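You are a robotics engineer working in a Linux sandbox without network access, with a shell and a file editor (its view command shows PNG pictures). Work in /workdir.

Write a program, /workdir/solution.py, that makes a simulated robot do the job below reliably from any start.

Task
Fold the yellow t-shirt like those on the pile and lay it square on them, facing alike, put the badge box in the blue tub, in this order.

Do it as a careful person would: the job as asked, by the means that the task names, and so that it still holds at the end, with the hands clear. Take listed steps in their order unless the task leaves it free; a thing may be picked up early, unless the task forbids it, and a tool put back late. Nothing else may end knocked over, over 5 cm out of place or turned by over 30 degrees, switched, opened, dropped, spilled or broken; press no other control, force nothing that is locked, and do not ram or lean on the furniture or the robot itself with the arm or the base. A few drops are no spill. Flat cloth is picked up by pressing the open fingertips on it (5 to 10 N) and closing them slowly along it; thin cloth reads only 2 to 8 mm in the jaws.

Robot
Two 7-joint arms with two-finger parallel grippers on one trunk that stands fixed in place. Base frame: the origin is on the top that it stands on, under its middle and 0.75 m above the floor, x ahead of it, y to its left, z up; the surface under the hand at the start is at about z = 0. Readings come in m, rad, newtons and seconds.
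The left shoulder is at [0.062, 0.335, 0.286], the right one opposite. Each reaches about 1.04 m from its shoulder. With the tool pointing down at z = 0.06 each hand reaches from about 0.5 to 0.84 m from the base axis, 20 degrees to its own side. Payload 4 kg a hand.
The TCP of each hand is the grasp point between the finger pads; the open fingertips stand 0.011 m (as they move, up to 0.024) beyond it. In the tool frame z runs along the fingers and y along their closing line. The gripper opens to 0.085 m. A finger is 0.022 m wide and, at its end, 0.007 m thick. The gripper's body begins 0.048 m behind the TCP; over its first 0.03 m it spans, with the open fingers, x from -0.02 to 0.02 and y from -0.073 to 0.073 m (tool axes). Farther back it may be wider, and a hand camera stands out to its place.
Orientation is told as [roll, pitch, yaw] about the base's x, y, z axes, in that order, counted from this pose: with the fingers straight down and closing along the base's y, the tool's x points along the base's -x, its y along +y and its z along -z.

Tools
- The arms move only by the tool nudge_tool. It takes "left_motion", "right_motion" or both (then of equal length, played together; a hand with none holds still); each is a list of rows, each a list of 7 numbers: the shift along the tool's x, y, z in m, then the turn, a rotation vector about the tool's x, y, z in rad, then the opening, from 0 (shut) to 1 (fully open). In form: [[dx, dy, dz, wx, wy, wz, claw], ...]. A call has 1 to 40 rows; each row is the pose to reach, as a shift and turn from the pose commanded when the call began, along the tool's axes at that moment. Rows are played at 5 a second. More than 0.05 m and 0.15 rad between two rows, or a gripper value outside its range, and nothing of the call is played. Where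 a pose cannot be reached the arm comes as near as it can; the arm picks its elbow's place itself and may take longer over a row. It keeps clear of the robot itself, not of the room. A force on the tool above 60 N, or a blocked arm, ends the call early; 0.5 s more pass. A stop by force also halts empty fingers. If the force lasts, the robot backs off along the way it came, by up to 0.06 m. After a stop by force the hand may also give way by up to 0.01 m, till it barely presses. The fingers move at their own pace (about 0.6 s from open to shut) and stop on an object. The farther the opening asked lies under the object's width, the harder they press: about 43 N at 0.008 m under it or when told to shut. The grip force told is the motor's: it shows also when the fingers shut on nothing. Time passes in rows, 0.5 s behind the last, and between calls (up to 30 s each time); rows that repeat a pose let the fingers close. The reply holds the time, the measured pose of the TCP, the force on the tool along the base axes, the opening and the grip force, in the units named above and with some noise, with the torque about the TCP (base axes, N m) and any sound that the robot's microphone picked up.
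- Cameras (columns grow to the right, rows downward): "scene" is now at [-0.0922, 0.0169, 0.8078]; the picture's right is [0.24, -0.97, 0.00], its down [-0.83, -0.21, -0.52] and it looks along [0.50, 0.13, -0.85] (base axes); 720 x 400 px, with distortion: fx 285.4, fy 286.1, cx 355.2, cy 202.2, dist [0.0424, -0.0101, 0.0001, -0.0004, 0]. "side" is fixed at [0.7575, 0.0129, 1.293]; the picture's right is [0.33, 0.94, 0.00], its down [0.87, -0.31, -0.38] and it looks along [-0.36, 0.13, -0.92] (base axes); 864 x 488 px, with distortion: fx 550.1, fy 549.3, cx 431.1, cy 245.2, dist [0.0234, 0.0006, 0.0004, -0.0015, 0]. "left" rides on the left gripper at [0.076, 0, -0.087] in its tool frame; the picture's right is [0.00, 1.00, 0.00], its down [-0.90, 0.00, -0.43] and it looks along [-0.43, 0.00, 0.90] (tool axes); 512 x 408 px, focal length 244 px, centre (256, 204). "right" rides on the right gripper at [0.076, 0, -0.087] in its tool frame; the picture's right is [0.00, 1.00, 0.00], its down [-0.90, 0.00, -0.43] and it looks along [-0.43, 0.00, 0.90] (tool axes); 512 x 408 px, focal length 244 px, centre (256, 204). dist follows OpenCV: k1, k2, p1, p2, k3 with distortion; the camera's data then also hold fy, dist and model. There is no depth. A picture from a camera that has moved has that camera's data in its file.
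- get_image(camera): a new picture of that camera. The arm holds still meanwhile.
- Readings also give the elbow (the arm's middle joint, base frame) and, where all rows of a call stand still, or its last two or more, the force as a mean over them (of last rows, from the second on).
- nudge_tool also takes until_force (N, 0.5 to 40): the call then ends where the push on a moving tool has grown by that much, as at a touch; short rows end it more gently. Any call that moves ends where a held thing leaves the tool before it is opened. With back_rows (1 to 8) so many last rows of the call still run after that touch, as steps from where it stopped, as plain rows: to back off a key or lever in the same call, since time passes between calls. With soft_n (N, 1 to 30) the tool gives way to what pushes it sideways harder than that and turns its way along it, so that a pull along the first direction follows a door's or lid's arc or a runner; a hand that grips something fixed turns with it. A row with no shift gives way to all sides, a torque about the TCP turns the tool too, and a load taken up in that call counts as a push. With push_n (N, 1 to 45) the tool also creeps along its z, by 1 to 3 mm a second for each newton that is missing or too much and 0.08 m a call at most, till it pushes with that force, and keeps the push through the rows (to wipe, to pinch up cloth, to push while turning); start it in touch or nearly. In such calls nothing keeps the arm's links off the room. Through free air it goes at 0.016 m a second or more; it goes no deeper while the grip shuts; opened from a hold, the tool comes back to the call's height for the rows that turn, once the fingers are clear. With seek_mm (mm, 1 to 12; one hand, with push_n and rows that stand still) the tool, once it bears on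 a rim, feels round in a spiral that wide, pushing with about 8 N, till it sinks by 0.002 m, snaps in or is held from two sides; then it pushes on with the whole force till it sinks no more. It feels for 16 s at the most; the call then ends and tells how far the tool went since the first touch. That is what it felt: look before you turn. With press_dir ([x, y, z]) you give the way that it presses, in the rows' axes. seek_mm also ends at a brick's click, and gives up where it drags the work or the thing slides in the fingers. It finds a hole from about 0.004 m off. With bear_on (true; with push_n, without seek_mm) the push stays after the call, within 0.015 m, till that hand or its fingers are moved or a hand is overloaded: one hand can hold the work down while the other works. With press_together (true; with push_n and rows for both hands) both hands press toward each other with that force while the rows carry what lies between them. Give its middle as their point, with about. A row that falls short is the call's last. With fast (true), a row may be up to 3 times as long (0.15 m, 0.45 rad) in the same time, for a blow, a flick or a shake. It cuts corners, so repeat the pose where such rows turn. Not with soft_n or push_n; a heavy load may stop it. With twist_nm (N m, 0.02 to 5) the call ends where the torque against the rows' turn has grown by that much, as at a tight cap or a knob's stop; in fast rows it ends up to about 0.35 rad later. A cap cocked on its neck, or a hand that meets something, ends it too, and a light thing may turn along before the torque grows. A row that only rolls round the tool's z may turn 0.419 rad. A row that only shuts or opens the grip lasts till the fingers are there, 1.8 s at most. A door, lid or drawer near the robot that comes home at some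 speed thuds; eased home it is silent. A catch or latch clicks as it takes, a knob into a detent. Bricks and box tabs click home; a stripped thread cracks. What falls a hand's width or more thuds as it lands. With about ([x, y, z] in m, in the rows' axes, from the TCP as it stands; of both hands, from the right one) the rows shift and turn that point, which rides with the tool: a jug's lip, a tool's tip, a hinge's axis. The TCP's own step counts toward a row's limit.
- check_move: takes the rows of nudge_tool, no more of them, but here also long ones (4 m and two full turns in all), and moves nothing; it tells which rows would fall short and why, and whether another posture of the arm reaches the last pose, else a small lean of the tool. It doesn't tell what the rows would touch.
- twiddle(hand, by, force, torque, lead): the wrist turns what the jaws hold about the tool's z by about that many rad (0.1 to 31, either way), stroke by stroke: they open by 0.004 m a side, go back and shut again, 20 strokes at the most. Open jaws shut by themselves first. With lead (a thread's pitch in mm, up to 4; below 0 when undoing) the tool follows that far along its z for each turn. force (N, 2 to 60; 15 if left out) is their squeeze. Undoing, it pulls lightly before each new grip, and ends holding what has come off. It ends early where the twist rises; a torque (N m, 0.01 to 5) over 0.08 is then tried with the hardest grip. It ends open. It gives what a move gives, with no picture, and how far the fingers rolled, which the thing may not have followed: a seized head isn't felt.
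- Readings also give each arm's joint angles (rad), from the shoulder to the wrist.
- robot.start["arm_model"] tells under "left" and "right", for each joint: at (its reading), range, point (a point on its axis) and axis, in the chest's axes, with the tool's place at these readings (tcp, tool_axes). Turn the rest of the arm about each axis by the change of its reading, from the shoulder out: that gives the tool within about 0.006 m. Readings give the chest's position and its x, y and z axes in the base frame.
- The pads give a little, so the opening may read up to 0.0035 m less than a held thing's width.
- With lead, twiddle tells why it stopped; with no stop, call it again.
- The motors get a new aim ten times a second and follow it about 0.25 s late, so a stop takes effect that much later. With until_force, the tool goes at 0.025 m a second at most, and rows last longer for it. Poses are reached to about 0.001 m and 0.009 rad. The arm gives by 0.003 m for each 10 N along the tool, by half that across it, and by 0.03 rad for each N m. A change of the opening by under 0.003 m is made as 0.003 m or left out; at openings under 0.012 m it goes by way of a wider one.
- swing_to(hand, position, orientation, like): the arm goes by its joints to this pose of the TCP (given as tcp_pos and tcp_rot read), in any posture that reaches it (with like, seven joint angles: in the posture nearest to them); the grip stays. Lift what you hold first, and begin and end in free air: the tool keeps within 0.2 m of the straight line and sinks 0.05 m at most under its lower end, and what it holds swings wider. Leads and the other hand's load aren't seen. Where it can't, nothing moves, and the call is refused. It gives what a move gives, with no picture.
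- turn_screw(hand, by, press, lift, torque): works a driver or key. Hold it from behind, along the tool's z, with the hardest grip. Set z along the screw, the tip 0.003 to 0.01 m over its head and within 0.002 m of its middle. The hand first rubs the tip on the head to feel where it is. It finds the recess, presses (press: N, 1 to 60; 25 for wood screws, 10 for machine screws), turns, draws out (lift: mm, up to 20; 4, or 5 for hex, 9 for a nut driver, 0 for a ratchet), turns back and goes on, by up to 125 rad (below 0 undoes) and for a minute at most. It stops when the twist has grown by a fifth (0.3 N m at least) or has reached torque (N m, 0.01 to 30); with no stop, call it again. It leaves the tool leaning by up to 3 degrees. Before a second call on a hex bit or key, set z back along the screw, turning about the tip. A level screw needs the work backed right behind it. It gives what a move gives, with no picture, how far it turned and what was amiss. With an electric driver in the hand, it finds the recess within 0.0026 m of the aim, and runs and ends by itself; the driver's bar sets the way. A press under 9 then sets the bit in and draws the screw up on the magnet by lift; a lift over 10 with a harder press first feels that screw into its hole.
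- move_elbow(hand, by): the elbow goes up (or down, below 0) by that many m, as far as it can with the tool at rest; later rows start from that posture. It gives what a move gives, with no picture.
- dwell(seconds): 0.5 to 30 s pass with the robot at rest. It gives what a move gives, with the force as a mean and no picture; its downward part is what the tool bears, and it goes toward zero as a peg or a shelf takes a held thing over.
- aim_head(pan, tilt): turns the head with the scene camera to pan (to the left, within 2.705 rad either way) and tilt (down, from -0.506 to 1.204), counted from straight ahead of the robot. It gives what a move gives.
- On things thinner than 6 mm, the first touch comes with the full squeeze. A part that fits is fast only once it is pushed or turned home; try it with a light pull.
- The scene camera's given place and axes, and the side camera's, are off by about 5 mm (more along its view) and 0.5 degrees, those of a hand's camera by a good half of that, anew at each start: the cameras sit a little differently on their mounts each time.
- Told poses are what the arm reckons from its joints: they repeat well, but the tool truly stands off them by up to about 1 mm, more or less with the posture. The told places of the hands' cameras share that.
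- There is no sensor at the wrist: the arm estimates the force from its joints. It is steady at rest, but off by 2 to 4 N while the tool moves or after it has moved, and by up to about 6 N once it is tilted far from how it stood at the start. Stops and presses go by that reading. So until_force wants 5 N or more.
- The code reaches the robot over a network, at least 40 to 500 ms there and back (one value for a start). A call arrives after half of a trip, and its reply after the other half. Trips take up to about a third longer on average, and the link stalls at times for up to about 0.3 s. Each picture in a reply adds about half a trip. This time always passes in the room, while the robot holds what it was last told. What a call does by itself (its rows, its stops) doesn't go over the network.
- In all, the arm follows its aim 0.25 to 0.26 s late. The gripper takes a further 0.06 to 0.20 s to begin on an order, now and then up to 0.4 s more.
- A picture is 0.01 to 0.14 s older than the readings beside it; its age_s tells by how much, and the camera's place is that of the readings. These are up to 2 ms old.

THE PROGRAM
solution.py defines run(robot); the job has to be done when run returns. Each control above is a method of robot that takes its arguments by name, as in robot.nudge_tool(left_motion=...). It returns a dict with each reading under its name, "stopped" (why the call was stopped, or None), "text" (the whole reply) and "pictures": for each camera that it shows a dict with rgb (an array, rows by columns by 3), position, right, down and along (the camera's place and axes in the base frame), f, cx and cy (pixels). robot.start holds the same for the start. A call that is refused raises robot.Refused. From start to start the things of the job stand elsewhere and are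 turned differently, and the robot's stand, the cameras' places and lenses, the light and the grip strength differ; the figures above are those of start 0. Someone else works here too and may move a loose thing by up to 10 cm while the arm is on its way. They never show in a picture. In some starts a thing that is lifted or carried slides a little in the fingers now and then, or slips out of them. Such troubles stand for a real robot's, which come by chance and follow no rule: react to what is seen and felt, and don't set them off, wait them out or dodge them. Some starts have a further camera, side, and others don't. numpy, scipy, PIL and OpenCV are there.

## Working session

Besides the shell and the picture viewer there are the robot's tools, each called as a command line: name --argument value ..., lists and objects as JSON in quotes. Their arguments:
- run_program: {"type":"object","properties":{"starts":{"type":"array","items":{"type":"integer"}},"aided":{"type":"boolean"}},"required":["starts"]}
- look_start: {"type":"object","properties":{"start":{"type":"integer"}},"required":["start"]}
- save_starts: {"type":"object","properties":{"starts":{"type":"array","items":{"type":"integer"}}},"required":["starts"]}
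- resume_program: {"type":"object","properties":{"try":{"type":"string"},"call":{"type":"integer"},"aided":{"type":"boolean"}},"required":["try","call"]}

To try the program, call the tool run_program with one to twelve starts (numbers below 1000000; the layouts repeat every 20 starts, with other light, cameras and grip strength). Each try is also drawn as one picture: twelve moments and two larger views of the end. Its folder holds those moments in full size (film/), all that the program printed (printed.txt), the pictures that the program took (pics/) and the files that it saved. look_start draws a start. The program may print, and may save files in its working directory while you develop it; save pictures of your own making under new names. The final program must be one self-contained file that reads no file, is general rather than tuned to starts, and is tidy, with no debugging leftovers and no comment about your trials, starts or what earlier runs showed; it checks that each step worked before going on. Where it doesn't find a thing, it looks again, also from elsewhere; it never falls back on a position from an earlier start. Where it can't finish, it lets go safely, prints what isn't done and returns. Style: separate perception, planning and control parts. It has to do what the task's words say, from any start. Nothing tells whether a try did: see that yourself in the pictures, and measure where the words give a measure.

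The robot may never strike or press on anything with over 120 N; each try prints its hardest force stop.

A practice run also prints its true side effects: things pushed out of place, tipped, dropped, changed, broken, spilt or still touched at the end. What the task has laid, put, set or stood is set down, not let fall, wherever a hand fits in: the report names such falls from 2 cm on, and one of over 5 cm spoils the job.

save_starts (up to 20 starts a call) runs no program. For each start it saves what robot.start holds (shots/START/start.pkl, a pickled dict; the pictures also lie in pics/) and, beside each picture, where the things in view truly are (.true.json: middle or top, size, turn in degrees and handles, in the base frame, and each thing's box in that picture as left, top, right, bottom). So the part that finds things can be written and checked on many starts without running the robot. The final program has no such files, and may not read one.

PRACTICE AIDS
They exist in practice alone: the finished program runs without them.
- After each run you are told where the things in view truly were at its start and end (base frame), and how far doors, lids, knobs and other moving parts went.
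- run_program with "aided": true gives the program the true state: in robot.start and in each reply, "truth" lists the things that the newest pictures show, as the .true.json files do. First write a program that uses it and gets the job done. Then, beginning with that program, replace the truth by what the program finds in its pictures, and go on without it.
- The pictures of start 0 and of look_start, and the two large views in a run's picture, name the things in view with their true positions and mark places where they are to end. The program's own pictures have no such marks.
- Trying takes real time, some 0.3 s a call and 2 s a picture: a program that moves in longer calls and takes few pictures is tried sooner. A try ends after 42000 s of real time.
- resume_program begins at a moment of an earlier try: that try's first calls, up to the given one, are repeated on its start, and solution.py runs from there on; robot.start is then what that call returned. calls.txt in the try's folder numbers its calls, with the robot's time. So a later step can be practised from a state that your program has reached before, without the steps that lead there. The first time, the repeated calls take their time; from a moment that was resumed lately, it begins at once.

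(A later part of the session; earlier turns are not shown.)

```bash
cd /workdir; cat src/a_head.py; cat src/b_perception.py | head -420
```

```text
"""Fold the yellow t-shirt onto the pile, then put the badge box in the blue tub.

The shirt is lifted and regripped by its lowest point until it hangs from two opposite corners. It
is laid out flat with the print up, and its lower half is folded under. Then it is pinched along one
side fold and let down on the pile in a zigzag, which tucks both sides under. The basket, the pile's
board and the box's tray are slid aside as far as the work needs, and slid back afterwards.

Lengths are in m and angles in degrees, in the base frame, unless said otherwise.
"""
from itertools import combinations

import cv2
import numpy as np
from scipy import ndimage
from scipy.optimize import least_squares, minimize
from scipy.spatial.transform import Rotation

# ================================================================ what is known beforehand

HANDS = ('left', 'right')
OTHER = {'left': 'right', 'right': 'left'}
SIDE = {'left': 1, 'right': -1}
SHOULDER = {hand: np.array([0.06, 0.33 * SIDE[hand], 0.286]) for hand in HANDS}
HEAD = np.array([-0.16, 0.0, 0.875])
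FINGERS_DOWN = np.diag([-1.0, 1.0, -1.0])
OPEN = 0.085
FINGER_WIDTH = 0.022
TIP = 0.024                     # shut fingertips beyond the TCP
CAMERA = np.array([0.076, 0.0, -0.111])     # a hand's camera in the tool's axes, from the fingertips
SIGHT = np.array([-0.2, 0.0, 1.0])          # the middle of what it sees past the fingers
UPPER_ARM, FOREARM, WRIST_TO_TIP = 0.421, 0.314, 0.334
WRIST_REACH = (0.30, 0.705)     # easy distances from shoulder to wrist
WRIST_BEND, WRIST_ROLL = 103.0, 150.0
ROW_TIME = 0.2

TABLE = np.array([[0.0, -0.44], [0.74, 0.92]])      # nearest right and farthest left corner
BASKET = (0.31, 0.24, 0.06)
BOARD = (0.39, 0.32, 0.006)     # under the pile
BOX = (0.075, 0.05, 0.03)
TRAY = (0.105, 0.085, 0.009)
TUB = (0.15, 0.11, 0.035)
FLOOR_THICKNESS = 0.004         # of the tray and the tub

# Points of the flat shirt are (u, v): u from the middle outward, v from the neck downward.
TOP_EDGE = np.array([(0.0, 0.02), (0.04, 0.016), (0.077, 0.001), (0.092, 0.013), (0.212, 0.063), (0.374, 0.17)])
HALF_SPAN, HALF_WIDTH, SHIRT_LENGTH = 0.374, 0.235, 0.68
PRINT_ZONE = np.array([[-0.1, 0.11], [0.1, 0.3]])


class Trouble(Exception):
    """A step did not work out."""


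def persist(step, recover, tries=3):
    """Do a step; after trouble, recover and try it again."""
    for tries_left in reversed(range(tries)):
        try:
            return step()
        except Trouble as trouble:
            recover()
            if not tries_left:
                raise
            print(f'Trying again: {trouble}.')


# ================================================================ geometry

def norm(vector):
    return float(np.linalg.norm(vector))


def unit(vector):
    return np.asarray(vector, float) / (norm(vector) + 1e-12)


def heading(vector):
    return float(np.degrees(np.arctan2(vector[1], vector[0])))


def direction(angle):
    return np.array([np.cos(np.radians(angle)), np.sin(np.radians(angle))])


def wrap(angle, period=360.0):
    return (angle + period / 2) % period - period / 2


def at_height(points, z):
    points = np.asarray(points, float)[..., :2]
    return np.concatenate([points, np.full(points.shape[:-1] + (1,), float(z))], -1)


def grid(low, high, cell):
    """Points of a plane, indexed by their first and then their second coordinate."""
    return np.stack(np.meshgrid(*(np.arange(a, b, cell) for a, b in zip(low, high)), indexing='ij'), -1)


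class Place:
    """A flat thing's own axes on the table: the first points to `angle`, the second to its left."""

    def __init__(self, x, y, angle):
        self.origin = np.array([x, y], float)
        self.angle = float(angle)
        self.axes = np.array([direction(angle), direction(angle + 90)])

    def world(self, points):
        return self.origin + np.asarray(points, float) @ self.axes

    def local(self, points):
        return (np.asarray(points, float)[..., :2] - self.origin) @ self.axes.T


class Block(Place):
    """An upright box-shaped thing."""

    def __init__(self, x, y, angle, size, foot=0.0):
        super().__init__(x, y, angle)
        self.size = np.array(size, float)
        self.foot, self.top = foot, foot + size[2]

    def corners(self, margin=0.0):
        return self.world(np.array([(1, 1), (-1, 1), (-1, -1), (1, -1)]) * (self.size[:2] / 2 + margin))

    def vertices(self):
        return np.vstack([at_height(self.corners(), z) for z in (self.foot, self.top)])

    def covers(self, points, margin=0.0):
        return (abs(self.local(points)) < self.size[:2] / 2 + margin).all(-1)


def collar_place(pile):
    """The (u, v) axes of the pile's topmost shirt."""
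    return Place(*pile.world((-pile.size[0] / 2, 0)), pile.angle - 90)


def top_edge(u):
    """The points of the shirt's neckline and shoulders at some u."""
    return np.stack([u, np.interp(np.abs(u), *TOP_EDGE.T)], -1)


# ================================================================ perception

CELL = 0.002
FOLDED_HEIGHT = 0.028           # of the fresh shirt above the pile
EDGE_UNSEEN = 0.006             # the part of a rounded edge that a relief misses
EDGE_DROP = 0.014               # the rounded edges of a folded shirt lie this far under its top


def yellowness(rgb):
    r, g, b = np.moveaxis(rgb, -1, 0)
    return (np.minimum(r, g) - b) / (np.maximum(r, g) + 10) * (g < 1.1 * r)


def is_yellow(rgb):
    return yellowness(rgb) > 0.3


def inkiness(rgb):
    """From 0 on plain yellow cloth to 1 on its print."""
    yellow = yellowness(rgb)
    return np.clip(1.3 - 1.5 * yellow / np.median(yellow[yellow > 0.3]), 0, 1) if (yellow > 0.3).any() else 0 * yellow


def is_red(rgb):
    r, g, b = np.moveaxis(rgb, -1, 0)
    return (r > 1.7 * g + 8) & (r > 1.6 * b + 8) & (g - b < 0.3 * (r - b))


def is_blue(rgb):
    r, g, b = np.moveaxis(rgb, -1, 0)
    return (b > 1.6 * r + 5) & (b > 1.15 * g)


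def largest_patch(mask, least=1):
    """The largest connected patch of a mask; empty if it has fewer than `least` cells."""
    labels, count = ndimage.label(mask)
    sizes = np.bincount(labels.ravel(), minlength=2)[1:]
    return labels == (1 + sizes.argmax() if count and sizes.max() >= least else -1)


class View:
    """A picture with its camera. `clear` tells the pixels that no limb hides.

    For a camera on a hand, `gap` is the opening of that hand's fingers.
    """

    def __init__(self, picture, limbs, gap=None):
        self.on_hand = gap is not None
        self.rgb = cv2.GaussianBlur(np.asarray(picture['rgb'], np.float32), (0, 0), 0.7)
        self.position = np.array(picture['position'], float)
        self.axes = np.array([picture['right'], picture['down'], picture['along']], float)
        self.focal = np.array([picture['f'], picture.get('fy', picture['f'])], float)
        self.centre = np.array([picture['cx'], picture['cy']], float)
        self.distortion = np.array(picture.get('dist', np.zeros(5)), float)
        height, width = self.rgb.shape[:2]
        pixels = np.dstack(np.meshgrid(np.arange(1.5, width, 4), np.arange(1.5, height, 4)))
        flat = cv2.undistortPoints(((pixels - self.centre) / self.focal).reshape(-1, 1, 2), np.eye(3), self.distortion)
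        across, down = np.moveaxis(flat.reshape(pixels.shape), -1, 0)
        rays = np.dstack([across, down, np.ones_like(down)]) @ self.axes
        rays /= np.linalg.norm(rays, axis=-1, keepdims=True)
        hidden = np.zeros(down.shape, bool)
        if self.on_hand:
            hidden = (down > 0.115) & ((abs(across) > 3.6 * gap - 0.03) | (down > 0.5))
        for a, b, radius in limbs:
            for offset in np.linspace(a, b, 12) - self.position:
                hidden |= rays @ offset > np.sqrt(max(offset @ offset - radius ** 2, 0))
        self.clear = cv2.resize(np.uint8(~hidden), (width, height), interpolation=cv2.INTER_NEAREST)

    def project(self, points):
        local = (np.asarray(points, float) - self.position) @ self.axes.T
        x, y = np.moveaxis(np.clip(local[..., :2] / np.maximum(local[..., 2:], 1e-6), -20, 20), -1, 0)
        k1, k2, p1, p2, k3 = self.distortion
        square = np.minimum(x * x + y * y, 3.5)
        gain = 1 + square * (k1 + square * (k2 + square * k3))
        return np.stack([x * gain + 2 * p1 * x * y + p2 * (square + 2 * x * x),
                         y * gain + 2 * p2 * x * y + p1 * (square + 2 * y * y)], -1) * self.focal + self.centre

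    def sample(self, points, image=None):
        """The picture's colours, or another image's values, at a two-dimensional array of points."""
        pixels = self.project(points).astype(np.float32)
        return cv2.remap(self.rgb if image is None else image, pixels, None, cv2.INTER_LINEAR)

    def sees(self, points):
        return self.sample(points, self.clear.astype(np.float32)) > 0.99

    def without(self, block):
        """The picture with a block blacked out."""
        corners = block.corners(0.012)
        rim = np.linspace(corners, np.roll(corners, 1, 0), 20).reshape(-1, 2)
        points = np.vstack([at_height(rim, z) for z in (block.foot, block.top + 0.012)])
        points = points[(points - self.position) @ self.axes[2] > 0.05]
        if len(points) < 3:
            return self.rgb
        hull = cv2.convexHull(np.rint(self.project(points)).astype(np.int32))
        return cv2.fillPoly(self.rgb.copy(), [hull], (0, 0, 0))


# ---------------------------------------------------------------- rigid things

def find_block(view, colour, size, foot, zone):
    """Fit a block's silhouette to the largest patch of a colour within a zone of the table, or None."""
    points = grid(*zone, CELL)
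    tops = at_height(points, foot + size[2])
    coloured = colour(view.sample(tops)) & view.sees(tops)
    closed = ndimage.binary_fill_holes(ndimage.binary_closing(np.pad(coloured, 6), iterations=5))[6:-6, 6:-6]
    patch = largest_patch(ndimage.binary_opening(closed, iterations=5), 0.3 * size[0] * size[1] / CELL ** 2)
    if not patch.any():
        return None
    patch = ndimage.binary_dilation(patch, iterations=3) & coloured
    hull = cv2.convexHull(points[patch].astype(np.float32))[:, 0]
    normals = direction(np.arange(0, 360, 5)).T
    extents = (hull @ normals.T).max(0) + CELL / 2

    def misfit(p):
        rays = Block(*p[:3], size, foot).vertices() - view.position
        seen = view.position[:2] + rays[:, :2] * (foot + size[2] - view.position[2]) / rays[:, 2:]
        return (seen @ normals.T).max(0) - p[3] - extents     # p[3] allows for blur and round corners

    best = min((least_squares(misfit, [*hull.mean(0), angle, 0], loss='soft_l1', f_scale=0.002, x_scale='jac')
                for angle in (-60, 0, 60)), key=lambda result: result.cost)
    found = Block(*best.x[:2], wrap(best.x[2], 180), size, foot)
    whole = view.sees(at_height(found.corners(0.004), found.top)[None]).all()
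    return found if whole and np.median(abs(best.fun)) < 0.004 and abs(best.x[3]) < 0.09 * size[0] else None


def find_rim(view, size, near, reach, angles):
    """The rectangular rim near a point along which the picture gets darker inward, or None."""
    cell = 0.003 if size[0] > 0.2 else 0.0015
    extent = reach + norm(size[:2]) / 2 + 0.01
    points = at_height(grid(near - extent, near + extent, cell), size[2])
    shade = np.log(view.sample(points).max(-1) + 10)
    slopes = [ndimage.gaussian_filter(shade, 1.0, order=order) for order in ((1, 0), (0, 1))]
    usable = ndimage.binary_erosion(view.sees(points), iterations=3) & ~ndimage.binary_dilation(
        is_red(view.sample(points)) | is_yellow(view.sample(points)), iterations=3)
    steps = np.arange(-reach, reach + 1e-9, cell)
    first = int(round((extent - reach) / cell))
    best = (0.0, None)
    for angle in angles:
        corners = Block(0, 0, angle, size).corners(-cell)
        scores = []
        for a, b in zip(corners, np.roll(corners, -1, 0)):
            outward = unit(a + b)
            slope = (slopes[0] * outward[0] + slopes[1] * outward[1]) * usable
            edge = np.maximum(slope / (abs(slope) + 0.06), -0.1)
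            cells = np.rint(np.linspace(0.88 * a + 0.12 * b, 0.12 * a + 0.88 * b, 20) / cell).astype(int) + first
            scores.append(np.mean([edge[i:i + len(steps), j:j + len(steps)] for i, j in cells], 0))
        score = np.mean(scores, 0)
        i, j = np.unravel_index(score.argmax(), score.shape)
        if score[i, j] > best[0]:
            best = (score[i, j], Block(near[0] + steps[i], near[1] + steps[j], angle, size))
    return best[1] if best[0] > 0.3 else None


def find_pile(view, zone, top):
    """The rectangle round the folded shirts, with its first axis from the collar to the fold, or None."""
    points = grid(*zone, CELL)
    edges = at_height(points, top - EDGE_DROP)
    yellow = ndimage.binary_opening(is_yellow(view.sample(edges)) & view.sees(edges), iterations=3)
    patch = ndimage.binary_fill_holes(largest_patch(yellow, 0.04 / CELL ** 2))
    if not patch.any():
        return None
    centre, sides, angle = cv2.minAreaRect(points[patch].astype(np.float32))
    pile = Block(*centre, angle + 90 * (sides[1] > sides[0]), (max(sides) + CELL, min(sides) + CELL, top))
    whole = view.sees(at_height(pile.corners(0.004), top - EDGE_DROP)[None]).all()
    marks = find_marks(view, pile)
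    if not whole or marks is None or patch.sum() * CELL ** 2 < 0.8 * sides[0] * sides[1]:
        return None
    lettering, stripe = pile.local(marks)
    return Block(*centre, wrap(pile.angle + 180 * (stripe[0] < lettering[0])), pile.size)


def find_marks(view, pile):
    """The middles of the topmost print and of the red stripe under its lettering, or None."""
    points = pile.world(grid(-0.36 * pile.size[:2], 0.36 * pile.size[:2], CELL))
    colours = view.sample(at_height(points, pile.top))
    ink = ndimage.binary_opening(~is_yellow(colours))
    stripe = largest_patch(colours[..., 0] > 1.9 * colours[..., 1], 10)
    return np.array([points[ink].mean(0), points[stripe].mean(0)]) if ink.any() and stripe.any() else None


def read_print(view, pile):
    """The ink on the pile's topmost shirt, over the cells of PRINT_ZONE."""
    return inkiness(view.sample(at_height(collar_place(pile).world(grid(*PRINT_ZONE, CELL)), pile.top)))


# ---------------------------------------------------------------- the hanging shirt

def hanging_cloth(view, grip, pile):
    """The points that look like cloth on the upright plane through a grip that faces the camera."""
    across = direction(heading(grip - view.position) + 90)
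    plane = grid((-0.25, 0.04), (0.25, grip[2]), 0.003)
    points = np.dstack([grip[:2] + plane[..., :1] * across, plane[..., 1]])
    return points[largest_patch(ndimage.binary_opening(is_yellow(view.sample(points, view.without(pile)))), 60)]


def lowest_part(cloth, rise):
    """The middle of the lowest lobe of hanging cloth, `rise` above its end."""
    end = cloth[cloth[:, 2] < cloth[:, 2].min() + 0.004].mean(0)
    level = cloth[abs(cloth[:, 2] - end[2] - rise) < 0.004]
    apart = np.linalg.norm(level - end, axis=1)
    return level[apart < apart.min() + 0.012].mean(0)


def hanging_tip(level_view, head_view, grip, pile, rise, depth):
    """Where to grip the lowest lobe, `rise` above its end, or None.

    A level view gives the line to it and the head a stretch of that line. The point of this stretch
    is taken that is nearest to `depth` beyond the plumb line of the grip.
    """
    cloth = hanging_cloth(level_view, grip, pile)
    if not len(cloth):
        return None
    spot = lowest_part(cloth, rise)
    sight = unit(spot - level_view.position)
    depths = np.arange(-0.14, 0.14, 0.002)
    colours = head_view.without(pile)
    for slack in (0.0, 0.01, 0.025):
        hits = is_yellow(head_view.sample(spot + np.outer(depths, sight)[None] + (0, 0, slack), colours))
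        stretch = depths[largest_patch(hits[0], 4)]
        if len(stretch):
            margin = min(0.024, np.ptp(stretch) / 2)
            return spot + sight * np.clip(depth, stretch[0] + margin, stretch[-1] - margin)
    return None


# ---------------------------------------------------------------- the lying shirt

class Cloth:
    """The shirt as seen from above, each spot taken from the best view of it; `pile` is left out."""

    def __init__(self, views, pile, height=0.004):
        self.points = grid(*TABLE, CELL)
        points = at_height(self.points, height)
        colours = np.zeros(points.shape, np.float32)
        coarseness = np.full(points.shape[:2], np.inf)
        for view in views:
            distance = np.linalg.norm(points - view.position, axis=-1) * (1 if view.on_hand else 10)
            better = view.sees(points) & (distance < coarseness)
            colours[better] = view.sample(points, view.without(pile) if pile else None)[better]
            coarseness[better] = distance[better]
        self.seen = np.isfinite(coarseness)
        yellow = ndimage.binary_opening(is_yellow(colours), iterations=2)
        self.mask = ndimage.binary_fill_holes(largest_patch(yellow, 0.004 / CELL ** 2))
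        self.area = self.mask.sum() * CELL ** 2
        bare = np.pad(self.seen & ~self.mask, 1)
        self.outside_by = CELL * (ndimage.distance_transform_edt(~self.mask)
                                  - ndimage.distance_transform_edt(~bare)[1:-1, 1:-1])
        self.ink = np.float32(inkiness(colours) * (self.mask & self.seen & (self.outside_by < -0.01)))

    @staticmethod
    def _read(layer, points):
        cells = (np.atleast_2d(points) - TABLE[0]) / CELL
        return ndimage.map_coordinates(layer, np.moveaxis(cells, -1, 0), output=float, order=1, mode='nearest')

    def distance(self, points):
        """How far points lie outside the cloth; negative on it."""
        return self._read(self.outside_by, points)

    def shows_ink(self):
        return self.ink.sum() * CELL ** 2 > 0.001

    def thickest_spot(self):
        return self.points.reshape(-1, 2)[ndimage.distance_transform_edt(self.mask).argmax()]

    def edge(self, point, outward, reach=0.06):
        """Where the cloth ends on the way outward through a point."""
        line = point + np.outer(np.arange(reach, -reach, -0.001), outward)
        return line[np.argmax(np.r_[self.distance(line)[:-1] < 0, True])]

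    def find_neck(self):
        """The shirt's place by the outline of its neck and shoulders, or None."""
        line = top_edge(np.linspace(-0.13, 0.13, 27))

        def misfits(origins, angle):
            on, under = (origins[..., None, :] + Place(0, 0, angle).world(part - top_edge(0.0))
                         for part in (line, line[::3] + (0, 0.03)))
            return np.concatenate([self.distance(on), np.maximum(self.distance(under) + 0.015, 0),
                                   0.02 * (1 - self._read(self.seen.view(np.uint8), on))], -1)

        rim = self.points[self.mask & (self.outside_by > -1.5 * CELL)][::2]
        if not len(rim):
            return None
        angles = np.arange(0, 360, 5)
        costs = np.array([np.linalg.norm(misfits(rim, angle), axis=-1) for angle in angles])
        best = min((least_squares(lambda p: misfits(p[:2], p[2]), [*rim[costs[i].argmin()], angles[i]],
                                  x_scale=(1, 1, 500)) for i in costs.min(1).argsort()[:8]), key=lambda fit: fit.cost)
        self.neck_misfit = norm(best.fun) / np.sqrt(len(line))
        return Place(*Place(*best.x).world(-top_edge(0.0)), wrap(best.x[2])) if self.neck_misfit < 0.0035 else None

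    def find_hem(self):
        """The shirt's place by its hem, which is the cloth's far end, or None."""
        points = self.points[self.mask]
        if not len(points):
            return None
        left, right = (points[(points @ direction(angle)).argmax()] for angle in (45, -45))
        if not 0.8 < norm(right - left) / (2 * HALF_WIDTH) < 1.1:
            return None
        rough = Place(*(left + right) / 2, heading(right - left))
        left, right = (self.edge(rough.world((u, 0)), rough.axes[1], 0.04) for u in (-0.17, 0.17))
        hem = Place(*(left + right) / 2, heading(right - left))
        return Place(*hem.world((0, -SHIRT_LENGTH)), hem.angle) if abs(wrap(hem.angle + 90)) < 25 else None

    def find_print(self, ink):
        """The shirt's place by its print, whose ink is given, or None."""
        middle = PRINT_ZONE.mean(0)
        cells = grid(*PRINT_ZONE, CELL) - middle
        centred = np.float32(ink - ink.mean())

        def peak(angle):
            turn = cv2.getRotationMatrix2D(tuple((np.array(ink.shape[::-1]) - 1) / 2), float(angle), 1.0)
            scores = cv2.filter2D(self.ink, -1, cv2.warpAffine(centred, turn, ink.shape[::-1]))
            return scores.max(), *self.points.reshape(-1, 2)[scores.argmax()], angle

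        def unlikeness(p):
            seen = self._read(self.ink, Place(*p).world(cells))
            return 1 - unit((seen - seen.mean()).ravel()) @ unit(centred.ravel())

        start = np.array(max(map(peak, range(0, 360, 8)))[1:])
        best = minimize(unlikeness, start, method='Nelder-Mead',
                        options={'initial_simplex': start + np.vstack([np.zeros(3), np.diag([0.004, 0.004, 3])]),
                                 'xatol': 0.1, 'fatol': 1e-4})
        self.print_misfit = best.fun
        return Place(*Place(*best.x).world(-middle), wrap(best.x[2])) if best.fun < 0.5 else None


def fold_misfits(cloth, place, length):
    """By how much the cloth reaches beyond the line of the cross fold, on both sides of the chest."""
    return np.array([place.local(cloth.edge(place.world((u, length)), place.axes[1], 0.1))[1] - length
                     for u in (-0.12, 0.12)])


def is_halved(cloth, place, pile):
    """Whether the shirt lies with its collar and chest flat and its cross fold where the pile's shirts have theirs."""
    length = pile.size[0]
    neckline = place.world(top_edge(np.linspace(-0.13, 0.13, 27)))
    chest = place.world(grid((-0.15, 0.055), (0.15, length - 0.03), 0.01))
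    misfits = fold_misfits(cloth, place, length)
    return (abs(misfits + 0.003).max() < 0.021 and np.ptp(misfits) < 0.022 and abs(wrap(place.angle)) < 25
            and abs(cloth.distance(neckline)).max() < 0.02 and (cloth.distance(chest) < 0).mean() > 0.98)


# ---------------------------------------------------------------- the shirt on the pile

def likeness(views, points):
    """Up to 1 where several views show the same grain at these points, so that a surface is there."""
    grains = []
    for view in views:
        shade = np.log(view.sample(points).sum(-1) + 10)
        grain = cv2.GaussianBlur(shade, (0, 0), 0.6) - cv2.GaussianBlur(shade, (0, 0), 2)
        grains.append(grain / np.sqrt(cv2.GaussianBlur(grain ** 2, (0, 0), 2) + 1e-6))
    return cv2.GaussianBlur(np.mean([a * b for a, b in combinations(grains, 2)], 0), (0, 0), 3.5)


class Relief:
    """Where cloth lies on and round the pile and how far it rises above it, over the pile's (u, v)."""

    def __init__(self, views, pile):
        self.length, self.width = pile.size[:2]
        cells = grid((-0.2, -0.05), (0.2, self.length + 0.06), CELL)
        self.u, self.v = np.moveaxis(cells, -1, 0)
        points = collar_place(pile).world(cells)
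        levels = np.arange(0, pile.top + 0.08, CELL)
        scores = np.array([likeness(views, at_height(points, z)) for z in levels])
        heights = ndimage.median_filter(levels[scores.argmax(0)], 7)
        yellow = np.all([is_yellow(view.sample(np.dstack([points, heights]))) for view in views], 0)
        sure = ndimage.binary_opening(yellow & (scores.max(0) > 0.3), iterations=2)
        self.cloth = ndimage.binary_fill_holes(largest_patch(sure))
        self.rise = (heights - pile.top) * self.cloth

    def overhangs(self, mask):
        """How far a mask reaches beyond each side of the pile and beyond its fold, all along these."""
        rows = (self.v[0] > 0.08) & (self.v[0] < self.length - 0.04)
        columns = abs(self.u[:, 0]) < self.width / 2 - 0.04
        sides = [(side * self.u * mask).max(0)[rows] - self.width / 2 for side in (1, -1)]
        return [edge + EDGE_UNSEEN for edge in (*sides, (self.v * mask).max(1)[columns] - self.length)]


def lies_square(relief, place, pile):
    """Whether the shirt on the pile is smooth, has its print over the pile's and its edges along the pile's."""
    target, middle = collar_place(pile), PRINT_ZONE.mean(0)
    offset = abs(target.local(place.world(middle)) - middle).max()
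    edges = relief.overhangs(relief.rise > 0.008)
    return (offset < 0.018 and abs(wrap(place.angle - target.angle)) < 6
            and abs(np.percentile(np.concatenate(edges), (2, 98))).max() < 0.024
            and abs(edges[0].mean() + edges[1].mean()) < 0.022
            and np.concatenate(relief.overhangs(relief.cloth)).max() < 0.018
            and np.percentile(relief.rise, 99.5) < 0.065)
```

```bash
cd /workdir; cat src/c_planning.py; cat src/d_control.py
```

```text
# ================================================================ planning
# A waypoint holds the place of the shut fingertips, the azimuth that the fingers point to, their
# dip below level, their roll, and the gap between the jaws. With no roll the jaws close along a
# level line and the camera is on top or on the far side. Yaw is where the camera's side points
# when the tool is set upright; the jaws close across it.

PINCH_GAP = 0.045
DEEP_PINCH_GAP = 0.07           # gathers a ridge tall enough to take the layer underneath along
EDGE_GRIP = 0.018               # how far inside the cloth's edge a finger's middle is set
COLLAR_GRIPS = ((0.09, 0.04), (0.09, 0.07), (0.09, 0.11), (0.09, 0.16))
ELBOWS_OUT = 40.0               # how far the tools lean apart when one hand is behind the other
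HANGING_SKEW = 0.008            # how far the halved shirt's far side hangs toward the collar
LOOP_ROOM, LOOP_TURN = 0.03, 5.0    # the first flap is laid so far out, most where its fold stands in a loop
TRAILING = 35.0                 # how far they lean over while they tuck a flap under


def tool_axes(azimuth, dip, roll):
    a, d = np.radians([azimuth, dip])
    z = np.array([np.cos(d) * np.cos(a), np.cos(d) * np.sin(a), -np.sin(d)])
    x = np.array([np.sin(d) * np.cos(a), np.sin(d) * np.sin(a), np.cos(d)])
    return np.stack([x, np.cross(z, x), z], 1) @ Rotation.from_rotvec([0, 0, np.radians(roll)]).as_matrix()


def tip_shortfall(gap):
    """How far the fingertips stand back from their shut place at this gap."""
    return float(np.interp(gap, [0.013, 0.029, 0.042, 0.059, 0.072, 0.085], [0, 0.0004, 0.002, 0.005, 0.0083, 0.013]))


def outward(hand, point):
    return heading(np.asarray(point)[:2] - SHOULDER[hand][:2])


def steepest_dip(hand, point, azimuth, lean=125.0, wish=90.0):
    """The dip nearest to a wish that keeps the wrist in easy reach, and by how much that fails."""
    dips = np.arange(90 - lean, 90.1 + min(lean, 35), 0.5)
    d = np.radians(dips)
    fingers = np.c_[np.outer(np.cos(d), direction(azimuth)), -np.sin(d)]
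    wrists = np.asarray(point) - WRIST_TO_TIP * fingers - SHOULDER[hand]
    reach = np.linalg.norm(wrists, axis=1)
    level = np.linalg.norm(wrists[:, :2], axis=1)
    at_wrist = np.arccos(np.clip((reach ** 2 + FOREARM ** 2 - UPPER_ARM ** 2) / (2 * reach * FOREARM), -1, 1))
    slope = np.arctan2(wrists[:, 2], level) - at_wrist
    forearms = np.c_[wrists[:, :2] * (np.cos(slope) / level)[:, None], np.sin(slope)]
    bend = np.degrees(np.arccos(np.clip((forearms * fingers).sum(1), -1, 1)))
    excess = (np.maximum(np.maximum(reach - WRIST_REACH[1], WRIST_REACH[0] - reach), 0)
              + 0.0035 * np.maximum(bend - WRIST_BEND, 0))
    best = np.argmin(excess * 1e5 + abs(dips - wish))
    return float(dips[best]), float(excess[best])


def upright(hand, point, yaw=None, gap=0.0, aside=0.0):
    """The waypoint at a point with the tool as upright as the arm allows.

    With `aside`, up to 1, the tool leans toward the arm's own side, to leave room for the other arm.
    """
    azimuth = outward(hand, point)
    azimuth += aside * (-90 * SIDE[hand] - azimuth) / 2
    roll = 0.0 if yaw is None else np.clip(azimuth - yaw, -WRIST_ROLL, WRIST_ROLL)
    return np.array([*point, azimuth, steepest_dip(hand, point, azimuth, wish=90 - aside * ELBOWS_OUT)[0], roll, gap])


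def shifted(waypoint, by=(0, 0, 0), gap=None):
    return np.r_[waypoint[:3] + by, waypoint[3:6], waypoint[6] if gap is None else gap]


def leaning(waypoint, azimuth, lean, share):
    """The waypoint with its fingers turned some share of the way to a lean toward an azimuth."""
    if not share:
        return waypoint
    level = (1 - share) * tool_axes(*waypoint[3:6])[:2, 2] + share * np.sin(np.radians(lean)) * direction(azimuth)
    return np.r_[waypoint[:3], heading(level), np.degrees(np.arccos(norm(level))),
                 waypoint[5] + heading(level) - waypoint[3], waypoint[6]]


def easy_yaw(hand, point, yaw, turn=0.0):
    """Of a yaw and its opposite, the one that needs less roll halfway through a coming turn."""
    easiest = outward(hand, point) - turn / 2
    return easiest + wrap(yaw - easiest, 180)


def viewpoint(hand, point, height, yaw=None):
    """The waypoint at a height from which a hand's camera has a point of the table in full sight."""
    def miss(spot):
        waypoint = upright(hand, at_height(spot, height), yaw)
        axes = tool_axes(*waypoint[3:6])
        camera, sight = waypoint[:3] + axes @ CAMERA, axes @ SIGHT
        cramped = max(0.29 - norm(spot - SHOULDER[hand][:2]), 0)
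        return norm(point - (camera - sight * camera[2] / sight[2])[:2]) + 10 * cramped

    best = np.asarray(point, float)
    for step in (0.08, 0.08, 0.04, 0.02, 0.01):
        best = min(best + grid((-step, -step), (1.5 * step, 1.5 * step), step).reshape(-1, 2), key=miss)
    return upright(hand, at_height(best, height), yaw, OPEN)


def touching(hand, point, yaw, gap):
    """The waypoint with both open fingertips just on a level point, as near to a yaw as reach allows."""
    for turn in sorted(range(-90, 91, 10), key=abs):
        azimuth = easy_yaw(hand, point, yaw + turn)
        dip, excess = steepest_dip(hand, point, azimuth, lean=25.0)
        if excess < 0.008:
            fingers = tool_axes(azimuth, dip, 0)[:, 2]
            edge = (0, 0, FINGER_WIDTH / 2 * abs(np.cos(np.radians(dip))))
            return np.array([*(point + tip_shortfall(gap) * fingers + edge), azimuth, dip, azimuth - yaw - turn, gap])
    raise Trouble('a spot on the table is out of reach')


def resample(keys, rows, calm):
    """One key a row along straight legs. `calm` rows are averaged, so hanging cloth does not swing."""
    times = np.r_[0, np.cumsum(rows)]
    count = max(1, int(np.ceil(times[-1] - 1e-6)))
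    track = np.array([np.interp(np.linspace(0, times[-1], count + 1)[1:], times, column) for column in keys.T]).T
    padded = np.vstack([keys[:1]] * (calm - 1) + [track] + [keys[-1:]] * (calm - 1))
    return np.array([padded[i:i + calm].mean(0) for i in range(count + calm - 1)])


class Hold:
    """Two hands that keep a line of cloth taut.

    A stance is the line's middle and its heading from the right hand to the left one. A fifth number,
    up to 1, makes the fingers point to the left of that line. `twist` is each tool's yaw from the heading.
    """

    def __init__(self, waypoints):
        left, right = waypoints['left'], waypoints['right']
        self.stance = np.r_[(left[:3] + right[:3]) / 2, wrap(heading(left - right) - 90) + 90]
        self.span = norm((left - right)[:2])
        self.twist = {hand: waypoints[hand][3] - waypoints[hand][5] - self.stance[3] for hand in HANDS}

    def waypoints(self, stance):
        *middle, line, trail = np.r_[stance, 0][:5]
        half = np.r_[direction(line), 0] * self.span / 2
        aside = direction(line)[0] ** 2 * min(middle[2] / 0.3, 1)
        return {hand: leaning(upright(hand, middle + SIDE[hand] * half, line + self.twist[hand], 0.0, aside),
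                              line + 90, TRAILING, trail) for hand in HANDS}

    def tracks(self, stances, speed, calm):
        keys = np.array([np.r_[stance, 0][:5] for stance in (self.stance, *stances)])
        steps = np.diff(keys, axis=0)
        travel = np.linalg.norm(steps[:, :3], axis=1) + abs(np.radians(steps[:, 3])) * max(self.span / 2, 0.25)
        rows = [self.waypoints(stance) for stance in resample(keys, travel / (speed * ROW_TIME) + 1e-6, calm)]
        return {hand: np.array([row[hand] for row in rows]) for hand in HANDS}


def parked(hand):
    return upright(hand, (0.42, 0.6 * SIDE[hand], 0.4), gap=OPEN)


def overhead(hand, point):
    """The waypoint high over a point, moved out from the shoulder as far as the arm needs."""
    offset = point[:2] - SHOULDER[hand][:2]
    return upright(hand, at_height(SHOULDER[hand][:2] + max(norm(offset), 0.38) * unit(offset), 0.6))


def hanging_pose(hand, z):
    """Where one hand holds the shirt up, in sight of the head and in reach of the other hand."""
    point, azimuth = (0.60, 0.08 * SIDE[hand], z), -45.0 * SIDE[hand]
    return np.array([*point, azimuth, steepest_dip(hand, point, azimuth)[0], 0.0, 0.0])


def reaching_in(hand, point, back, gap):
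    """The level pose, camera down and some way back from a point, in which a hand takes hanging cloth."""
    azimuth = -65.0 * SIDE[hand]
    return np.array([*(point - back * np.r_[direction(azimuth), 0]), azimuth, 0.0, -180.0 * SIDE[hand], gap])


def wheel(start, end, riser):
    """Legs that turn the line between two grips over, without slack or strain; `riser` goes up."""
    sinker = OTHER[riser]
    lines = [pose[riser][:3] - pose[sinker][:3] for pose in (start, end)]
    angles = [np.arctan2(line[1] * SIDE[riser], -line[2]) for line in lines]
    legs = []
    for share in np.linspace(0, 1, 5)[1:]:
        leg = {hand: start[hand] + share * (end[hand] - start[hand]) for hand in HANDS}
        middle = (leg[riser][:3] + leg[sinker][:3]) / 2
        angle = np.interp(share, (0, 1), angles)
        half = np.interp(share, (0, 1), [norm(line[1:]) / 2 for line in lines])
        for hand, sign in ((riser, 1), (sinker, -1)):
            leg[hand][1:3] = middle[1:] + sign * half * np.array([np.sin(angle) * SIDE[riser], -np.cos(angle)])
            leg[hand][4] = min(leg[hand][4], steepest_dip(hand, leg[hand][:3], leg[hand][3])[0])
        legs.append(leg)
    return legs


def shoulder_spots(cloth, place):
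    """Where to pinch the shoulders: as far apart as their edges lie flat and free."""
    spots = []
    for side in (1, -1):
        edge = top_edge(side * np.arange(0.1, 0.23, 0.005))
        flat = edge[np.cumprod(abs(cloth.distance(place.world(edge))) < 0.008 + 0.04 * abs(edge[:, 0])) > 0]
        u = side * max(abs(flat[:, 0]).max(initial=0) - 0.035, 0.11)
        spots.append(cloth.edge(place.world(top_edge(u)), -place.axes[1], 0.02)
                     + (EDGE_GRIP + PINCH_GAP / 2) * place.axes[1])
    return spots


def collar_spots(cloth, place):
    """The hand that takes the shirt beside its collar, from where it unfurls best, and the spots to try."""
    hand = 'left' if place.world(COLLAR_GRIPS[0])[1] > 0.36 else 'right'
    spots = place.world(np.multiply(COLLAR_GRIPS, (-SIDE[hand], 1)))
    return hand, spots[cloth.distance(spots) < -0.01]


def seam_spots(cloth, place, v):
    """Where to pinch the side seams at some v."""
    return [cloth.edge(place.world((side * HALF_WIDTH, v)), side * place.axes[0], 0.09) - side * EDGE_GRIP * place.axes[0]
            for side in (1, -1)]


def fold_line_pinches(spots, goal):
    """For each hand its spot and yaw, to gather a ridge along the line between two spots.

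    `goal` is the heading that the hold is going to have.
    """
    right, left = sorted(spots, key=lambda spot: spot[1])
    line = heading(left - right)
    return {hand: (spot, easy_yaw(hand, spot, line, goal - line)) for hand, spot in (('left', left), ('right', right))}


def zigzag(pile, grips):
    """Stances that let the half-folded shirt down on the pile with both sides tucked under.

    `grips` are the two pinches in the shirt's own coordinates. The long side hangs lowest: its sleeve
    lands first and is laid out to the pile's edge, then the hands come back over it.
    """
    target = collar_place(pile)
    u, v = np.mean(grips, 0) - (DEEP_PINCH_GAP / 2, 0)      # of the cloth at the fingertips
    fold = pile.size[1] / 2 + LOOP_ROOM
    landing, hanging = HALF_SPAN - 2 * fold, u + HALF_SPAN
    path = [(landing, hanging + 0.05, 0), (landing, hanging + 0.02, 0), (0.004 - fold, u + fold - 0.008, 0),
            (0.0, u, 1), (u - 0.01, 0.03, 1), (u, 0.022, 1)]
    return [np.r_[target.world((across, v + HANGING_SKEW * (1 - back))), pile.top + height,
                  wrap(pile.angle - 90) + 90 + LOOP_TURN * (1 - back), back] for across, height, back in path]

# ================================================================ control

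ELBOW_UP = (0.3, 0.0, 1.5, 0.0, 1.3, 0.0)               # angles of all joints but the first, in rad
REACHING_IN = (-0.6, 0.6, 0.1, 2.0, -1.4, 1.7, -0.5)    # those of an arm whose hand points level and inward


class Rig:
    """Both arms and the head, driven through waypoints."""

    def __init__(self, robot):
        self.robot = robot
        self.state = robot.start
        self.now = {}
        for hand in HANDS:
            self.now[hand] = np.array([0, 0, 0, 0, 90, 180, min(self.gap(hand), OPEN)], float)
            self._adopt_measured(hand)

    def _order(self, control, **arguments):
        try:
            self.state = control(**arguments)
        except self.robot.Refused as refusal:
            raise Trouble(f'the robot refused a move ({refusal})') from refusal

    def gap(self, hand):
        return float(self.state[hand + '_width'])

    def holds_cloth(self, hand):
        return self.now[hand][6] == 0 and self.gap(hand) > 0.0003

    def force(self, hand):
        return np.array(self.state[hand + '_force'], float)

    def tip(self, hand):
        return self.now[hand][:3].copy()

    def _measured(self, hand):
        axes = Rotation.from_euler('xyz', self.state[hand + '_tcp_rot']).as_matrix() @ FINGERS_DOWN
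        return np.array(self.state[hand + '_tcp_pos']) + TIP * axes[:, 2], axes

    def _adopt_measured(self, hand):
        tip, axes = self._measured(hand)
        guess = self.now[hand][3:6].copy()

        def misfit(angles):
            return np.r_[Rotation.from_matrix(axes.T @ tool_axes(*angles)).as_rotvec(), 5e-4 * (angles - guess)]

        self.now[hand] = np.r_[tip, least_squares(misfit, guess).x, self.now[hand][6]]

    def swing(self, hand, waypoint, posture):
        """Go to a waypoint by the joints, into the posture nearest to seven joint angles."""
        axes = tool_axes(*waypoint[3:6])
        self._order(self.robot.swing_to, hand=hand, position=(waypoint[:3] - TIP * axes[:, 2]).tolist(),
                    orientation=Rotation.from_matrix(axes @ FINGERS_DOWN).as_euler('xyz').tolist(), like=list(posture))
        self.now[hand] = np.r_[waypoint[:6], self.now[hand][6]]
        self._adopt_measured(hand)

    def unwind(self, hand, waypoint):
        """Swing to a waypoint with the elbow up, or to one near it if the robot finds no way there."""
        for shift in ((0, 0, 0), (0, 0, -0.06), (-0.06, 0, -0.03), (-0.03, -0.08, -0.03)):
            goal = upright(hand, waypoint[:3] + shift)
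            try:
                return self.swing(hand, goal, (-float(np.radians(goal[3])) * SIDE[hand], *ELBOW_UP))
            except Trouble as trouble:
                print(f'Trying again: {trouble}.')
        raise Trouble(f'the {hand} arm cannot be unwound')

    def turn_level(self, hand, waypoint):
        """Bring an empty hand to a level waypoint, by the joints if the robot finds a way."""
        try:
            self.swing(hand, waypoint + (0, 0, 0, 0, 4, 0, 0), REACHING_IN)     # the dip avoids gimbal lock
        except Trouble:
            self.hop({hand: waypoint})

    def settle(self, goals):
        """Go to waypoints with empty hands, and straighten an arm that has wound itself up."""
        self.hop(goals)
        for hand, waypoint in goals.items():
            joints = self.state[hand + '_joint angles']
            if joints[1] < -0.1 or max(abs(joints[2]), abs(joints[4])) > 1.3:
                self.unwind(hand, waypoint)
                self.hop({hand: waypoint})

    def _rows(self, hand, track):
        """Rows for nudge_tool, and whether they are too long for plain rows."""
        track = np.vstack([self.now[hand], track])
        axes = np.array([tool_axes(*waypoint[3:6]) for waypoint in track])
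        tcps = track[:, :3] - TIP * axes[:, :, 2]
        turns = Rotation.from_matrix(axes[0].T @ axes)
        too_long = (np.linalg.norm(np.diff(tcps, axis=0), axis=1).max() > 0.049
                    or (turns[:-1].inv() * turns[1:]).magnitude().max() > 0.145)
        rows = np.c_[(tcps - tcps[0]) @ axes[0], turns.as_rotvec(), np.clip(track[:, 6] / OPEN, 0, 1)]
        return rows[1:].tolist(), bool(too_long)

    def _split_sharp_turns(self, tracks):
        """The tracks with rows put in wherever one row would turn a tool too far."""
        full = {hand: np.vstack([self.now[hand], track]) for hand, track in tracks.items()}
        turns = [Rotation.from_matrix([tool_axes(*waypoint[3:6]) for waypoint in track]) for track in full.values()]
        parts = np.ceil(np.max([(r[:-1].inv() * r[1:]).magnitude() for r in turns], 0) / 0.36 + 1e-9)
        return {hand: resample(track, parts, 1) for hand, track in full.items()}

    def play(self, tracks, **options):
        """Play one waypoint a row; tell whether the hands arrived. Options go to nudge_tool."""
        tracks = self._split_sharp_turns(tracks)
        for first in range(0, len(next(iter(tracks.values()))), 40):
            arguments = dict(options)
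            for hand, track in tracks.items():
                arguments[hand + '_motion'], too_long = self._rows(hand, track[first:first + 40])
                if too_long:
                    arguments['fast'] = True
            self._order(self.robot.nudge_tool, **arguments)
            arrived = not self.state['stopped']
            for hand, track in tracks.items():
                self.now[hand] = track[first:first + 40][-1].copy()
                tip, axes = self._measured(hand)
                askew = Rotation.from_matrix(axes.T @ tool_axes(*self.now[hand][3:6])).magnitude()
                arrived = arrived and norm(tip - self.tip(hand)) < 0.015 and askew < 0.08
            for hand in tracks:
                astray = norm(self._measured(hand)[0] - self.tip(hand)) > 0.003 and norm(self.force(hand)) < 4
                if options or astray or not arrived:
                    self._adopt_measured(hand)
            if not arrived:
                return False
        return True

    def try_move(self, *legs, speed=0.4, calm=1, **options):
        """Play legs in turn. A leg maps hands to waypoints and may set its 'speed' and least 'rows'."""
        hands = [hand for hand in HANDS if any(hand in leg for leg in legs)]
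        keys, rows = [np.array([self.now[hand] for hand in hands])], []
        for leg in legs:
            keys.append(np.array([leg.get(hand, last) for hand, last in zip(hands, keys[-1])]))
            step = keys[-1] - keys[-2]
            turn = abs(np.c_[step[:, 3:6], step[:, 3] - step[:, 5]]).max()
            travel = np.linalg.norm(step[:, :3], axis=1).max() / (leg.get('speed', speed) * ROW_TIME)
            rows.append(np.ceil(max(leg.get('rows', 1), travel, turn / 16) - 1e-6))
        track = resample(np.reshape(keys, (len(keys), -1)), rows, calm)
        return self.play({hand: track[:, 7 * i:7 * i + 7] for i, hand in enumerate(hands)}, **options)

    def move(self, *legs, **options):
        if not self.try_move(*legs, **options):
            raise Trouble('an arm did not get to its place')

    def hop(self, goals, *legs, clearance=0.11):
        """Go to waypoints by way of a safe height, then play further legs."""
        def raised(waypoints):
            return {hand: shifted(waypoints[hand], (0, 0, max(clearance - waypoints[hand][2], 0))) for hand in goals}

        route = [leg for leg, end in ((raised(self.now), self.now), (raised(goals), goals))
                 if any(end[hand][2] < clearance - 0.005 for hand in goals)]
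        self.move(*route, goals, *legs)

    def carry(self, hold, *stances, speed=0.3, calm=6):
        """Take a two-handed hold through stances, easing in from the tools' present poses."""
        tracks = hold.tracks(stances, speed, calm)
        for hand, track in tracks.items():
            fade = np.linspace(1, 0, min(len(track), 8) + 1)[1:, None]
            track[:len(fade), :6] += fade * (self.now[hand] - hold.waypoints(hold.stance)[hand])[:6]
        hold.stance = np.array(stances[-1], float)
        for _ in range(3):
            if self.play(tracks):
                return
            if not all(self.holds_cloth(hand) and norm(self.force(hand)) < 15 for hand in HANDS):
                break
            reached = sum(np.linalg.norm(tracks[hand][:, :3] - self.tip(hand), axis=1) for hand in HANDS).argmin()
            tracks = {hand: track[min(reached + 1, len(track) - 1):] for hand, track in tracks.items()}
        if max(norm(track[-1, :3] - self.tip(hand)) for hand, track in tracks.items()) > 0.03:
            raise Trouble('the hands did not get to their place with the shirt')

    def tauten(self, hold, span):
        """Lift a hold that is too narrow, and widen it to a span or till the cloth between the hands pulls."""
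        if span - hold.span < 0.008:
            return
        self.carry(hold, hold.stance + (0, 0, 0.04, 0), calm=1)
        step = np.r_[direction(hold.stance[3]), 0] * (span - hold.span) / 2
        arrived = self.try_move({hand: shifted(self.now[hand], SIDE[hand] * step) for hand in HANDS},
                                speed=0.02, until_force=5)
        hold.span = norm(self.tip('left') - self.tip('right')) - (0 if arrived else 0.005)

    def withdraw(self):
        """Take the open hands up and aside."""
        self.hop({hand: upright(hand, (0.42, 0.35 * SIDE[hand], 0.35), gap=OPEN) for hand in HANDS})

    def _limbs(self, camera):
        """Capsules round the parts of the arms that may stand in a camera's way."""
        limbs = []
        for hand in HANDS:
            if hand != camera:
                tip, axes = self._measured(hand)
                elbow, wrist = np.array(self.state[hand + '_elbow']), tip - WRIST_TO_TIP * axes[:, 2]
                palm = tip - 0.11 * axes[:, 2]
                limbs += [(at_height(SHOULDER[hand], 0), SHOULDER[hand], 0.06), (SHOULDER[hand], elbow, 0.075),
                          (elbow, wrist, 0.07), (wrist, palm, 0.06), (palm, palm + 0.08 * axes[:, 0], 0.06),
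                          (palm, tip - 0.02 * axes[:, 2], 0.04 + self.gap(hand) / 2)]
        return limbs

    def look(self, camera):
        picture = self.robot.get_image(camera=camera)['pictures'][camera]
        return View(picture, self._limbs(camera), self.gap(camera) if camera in HANDS else None)

    def aim_head(self, point):
        offset = np.asarray(point, float) - HEAD
        self._order(self.robot.aim_head, pan=float(np.arctan2(offset[1], offset[0])),
                    tilt=float(np.arctan2(-offset[2], norm(offset[:2]))))
```

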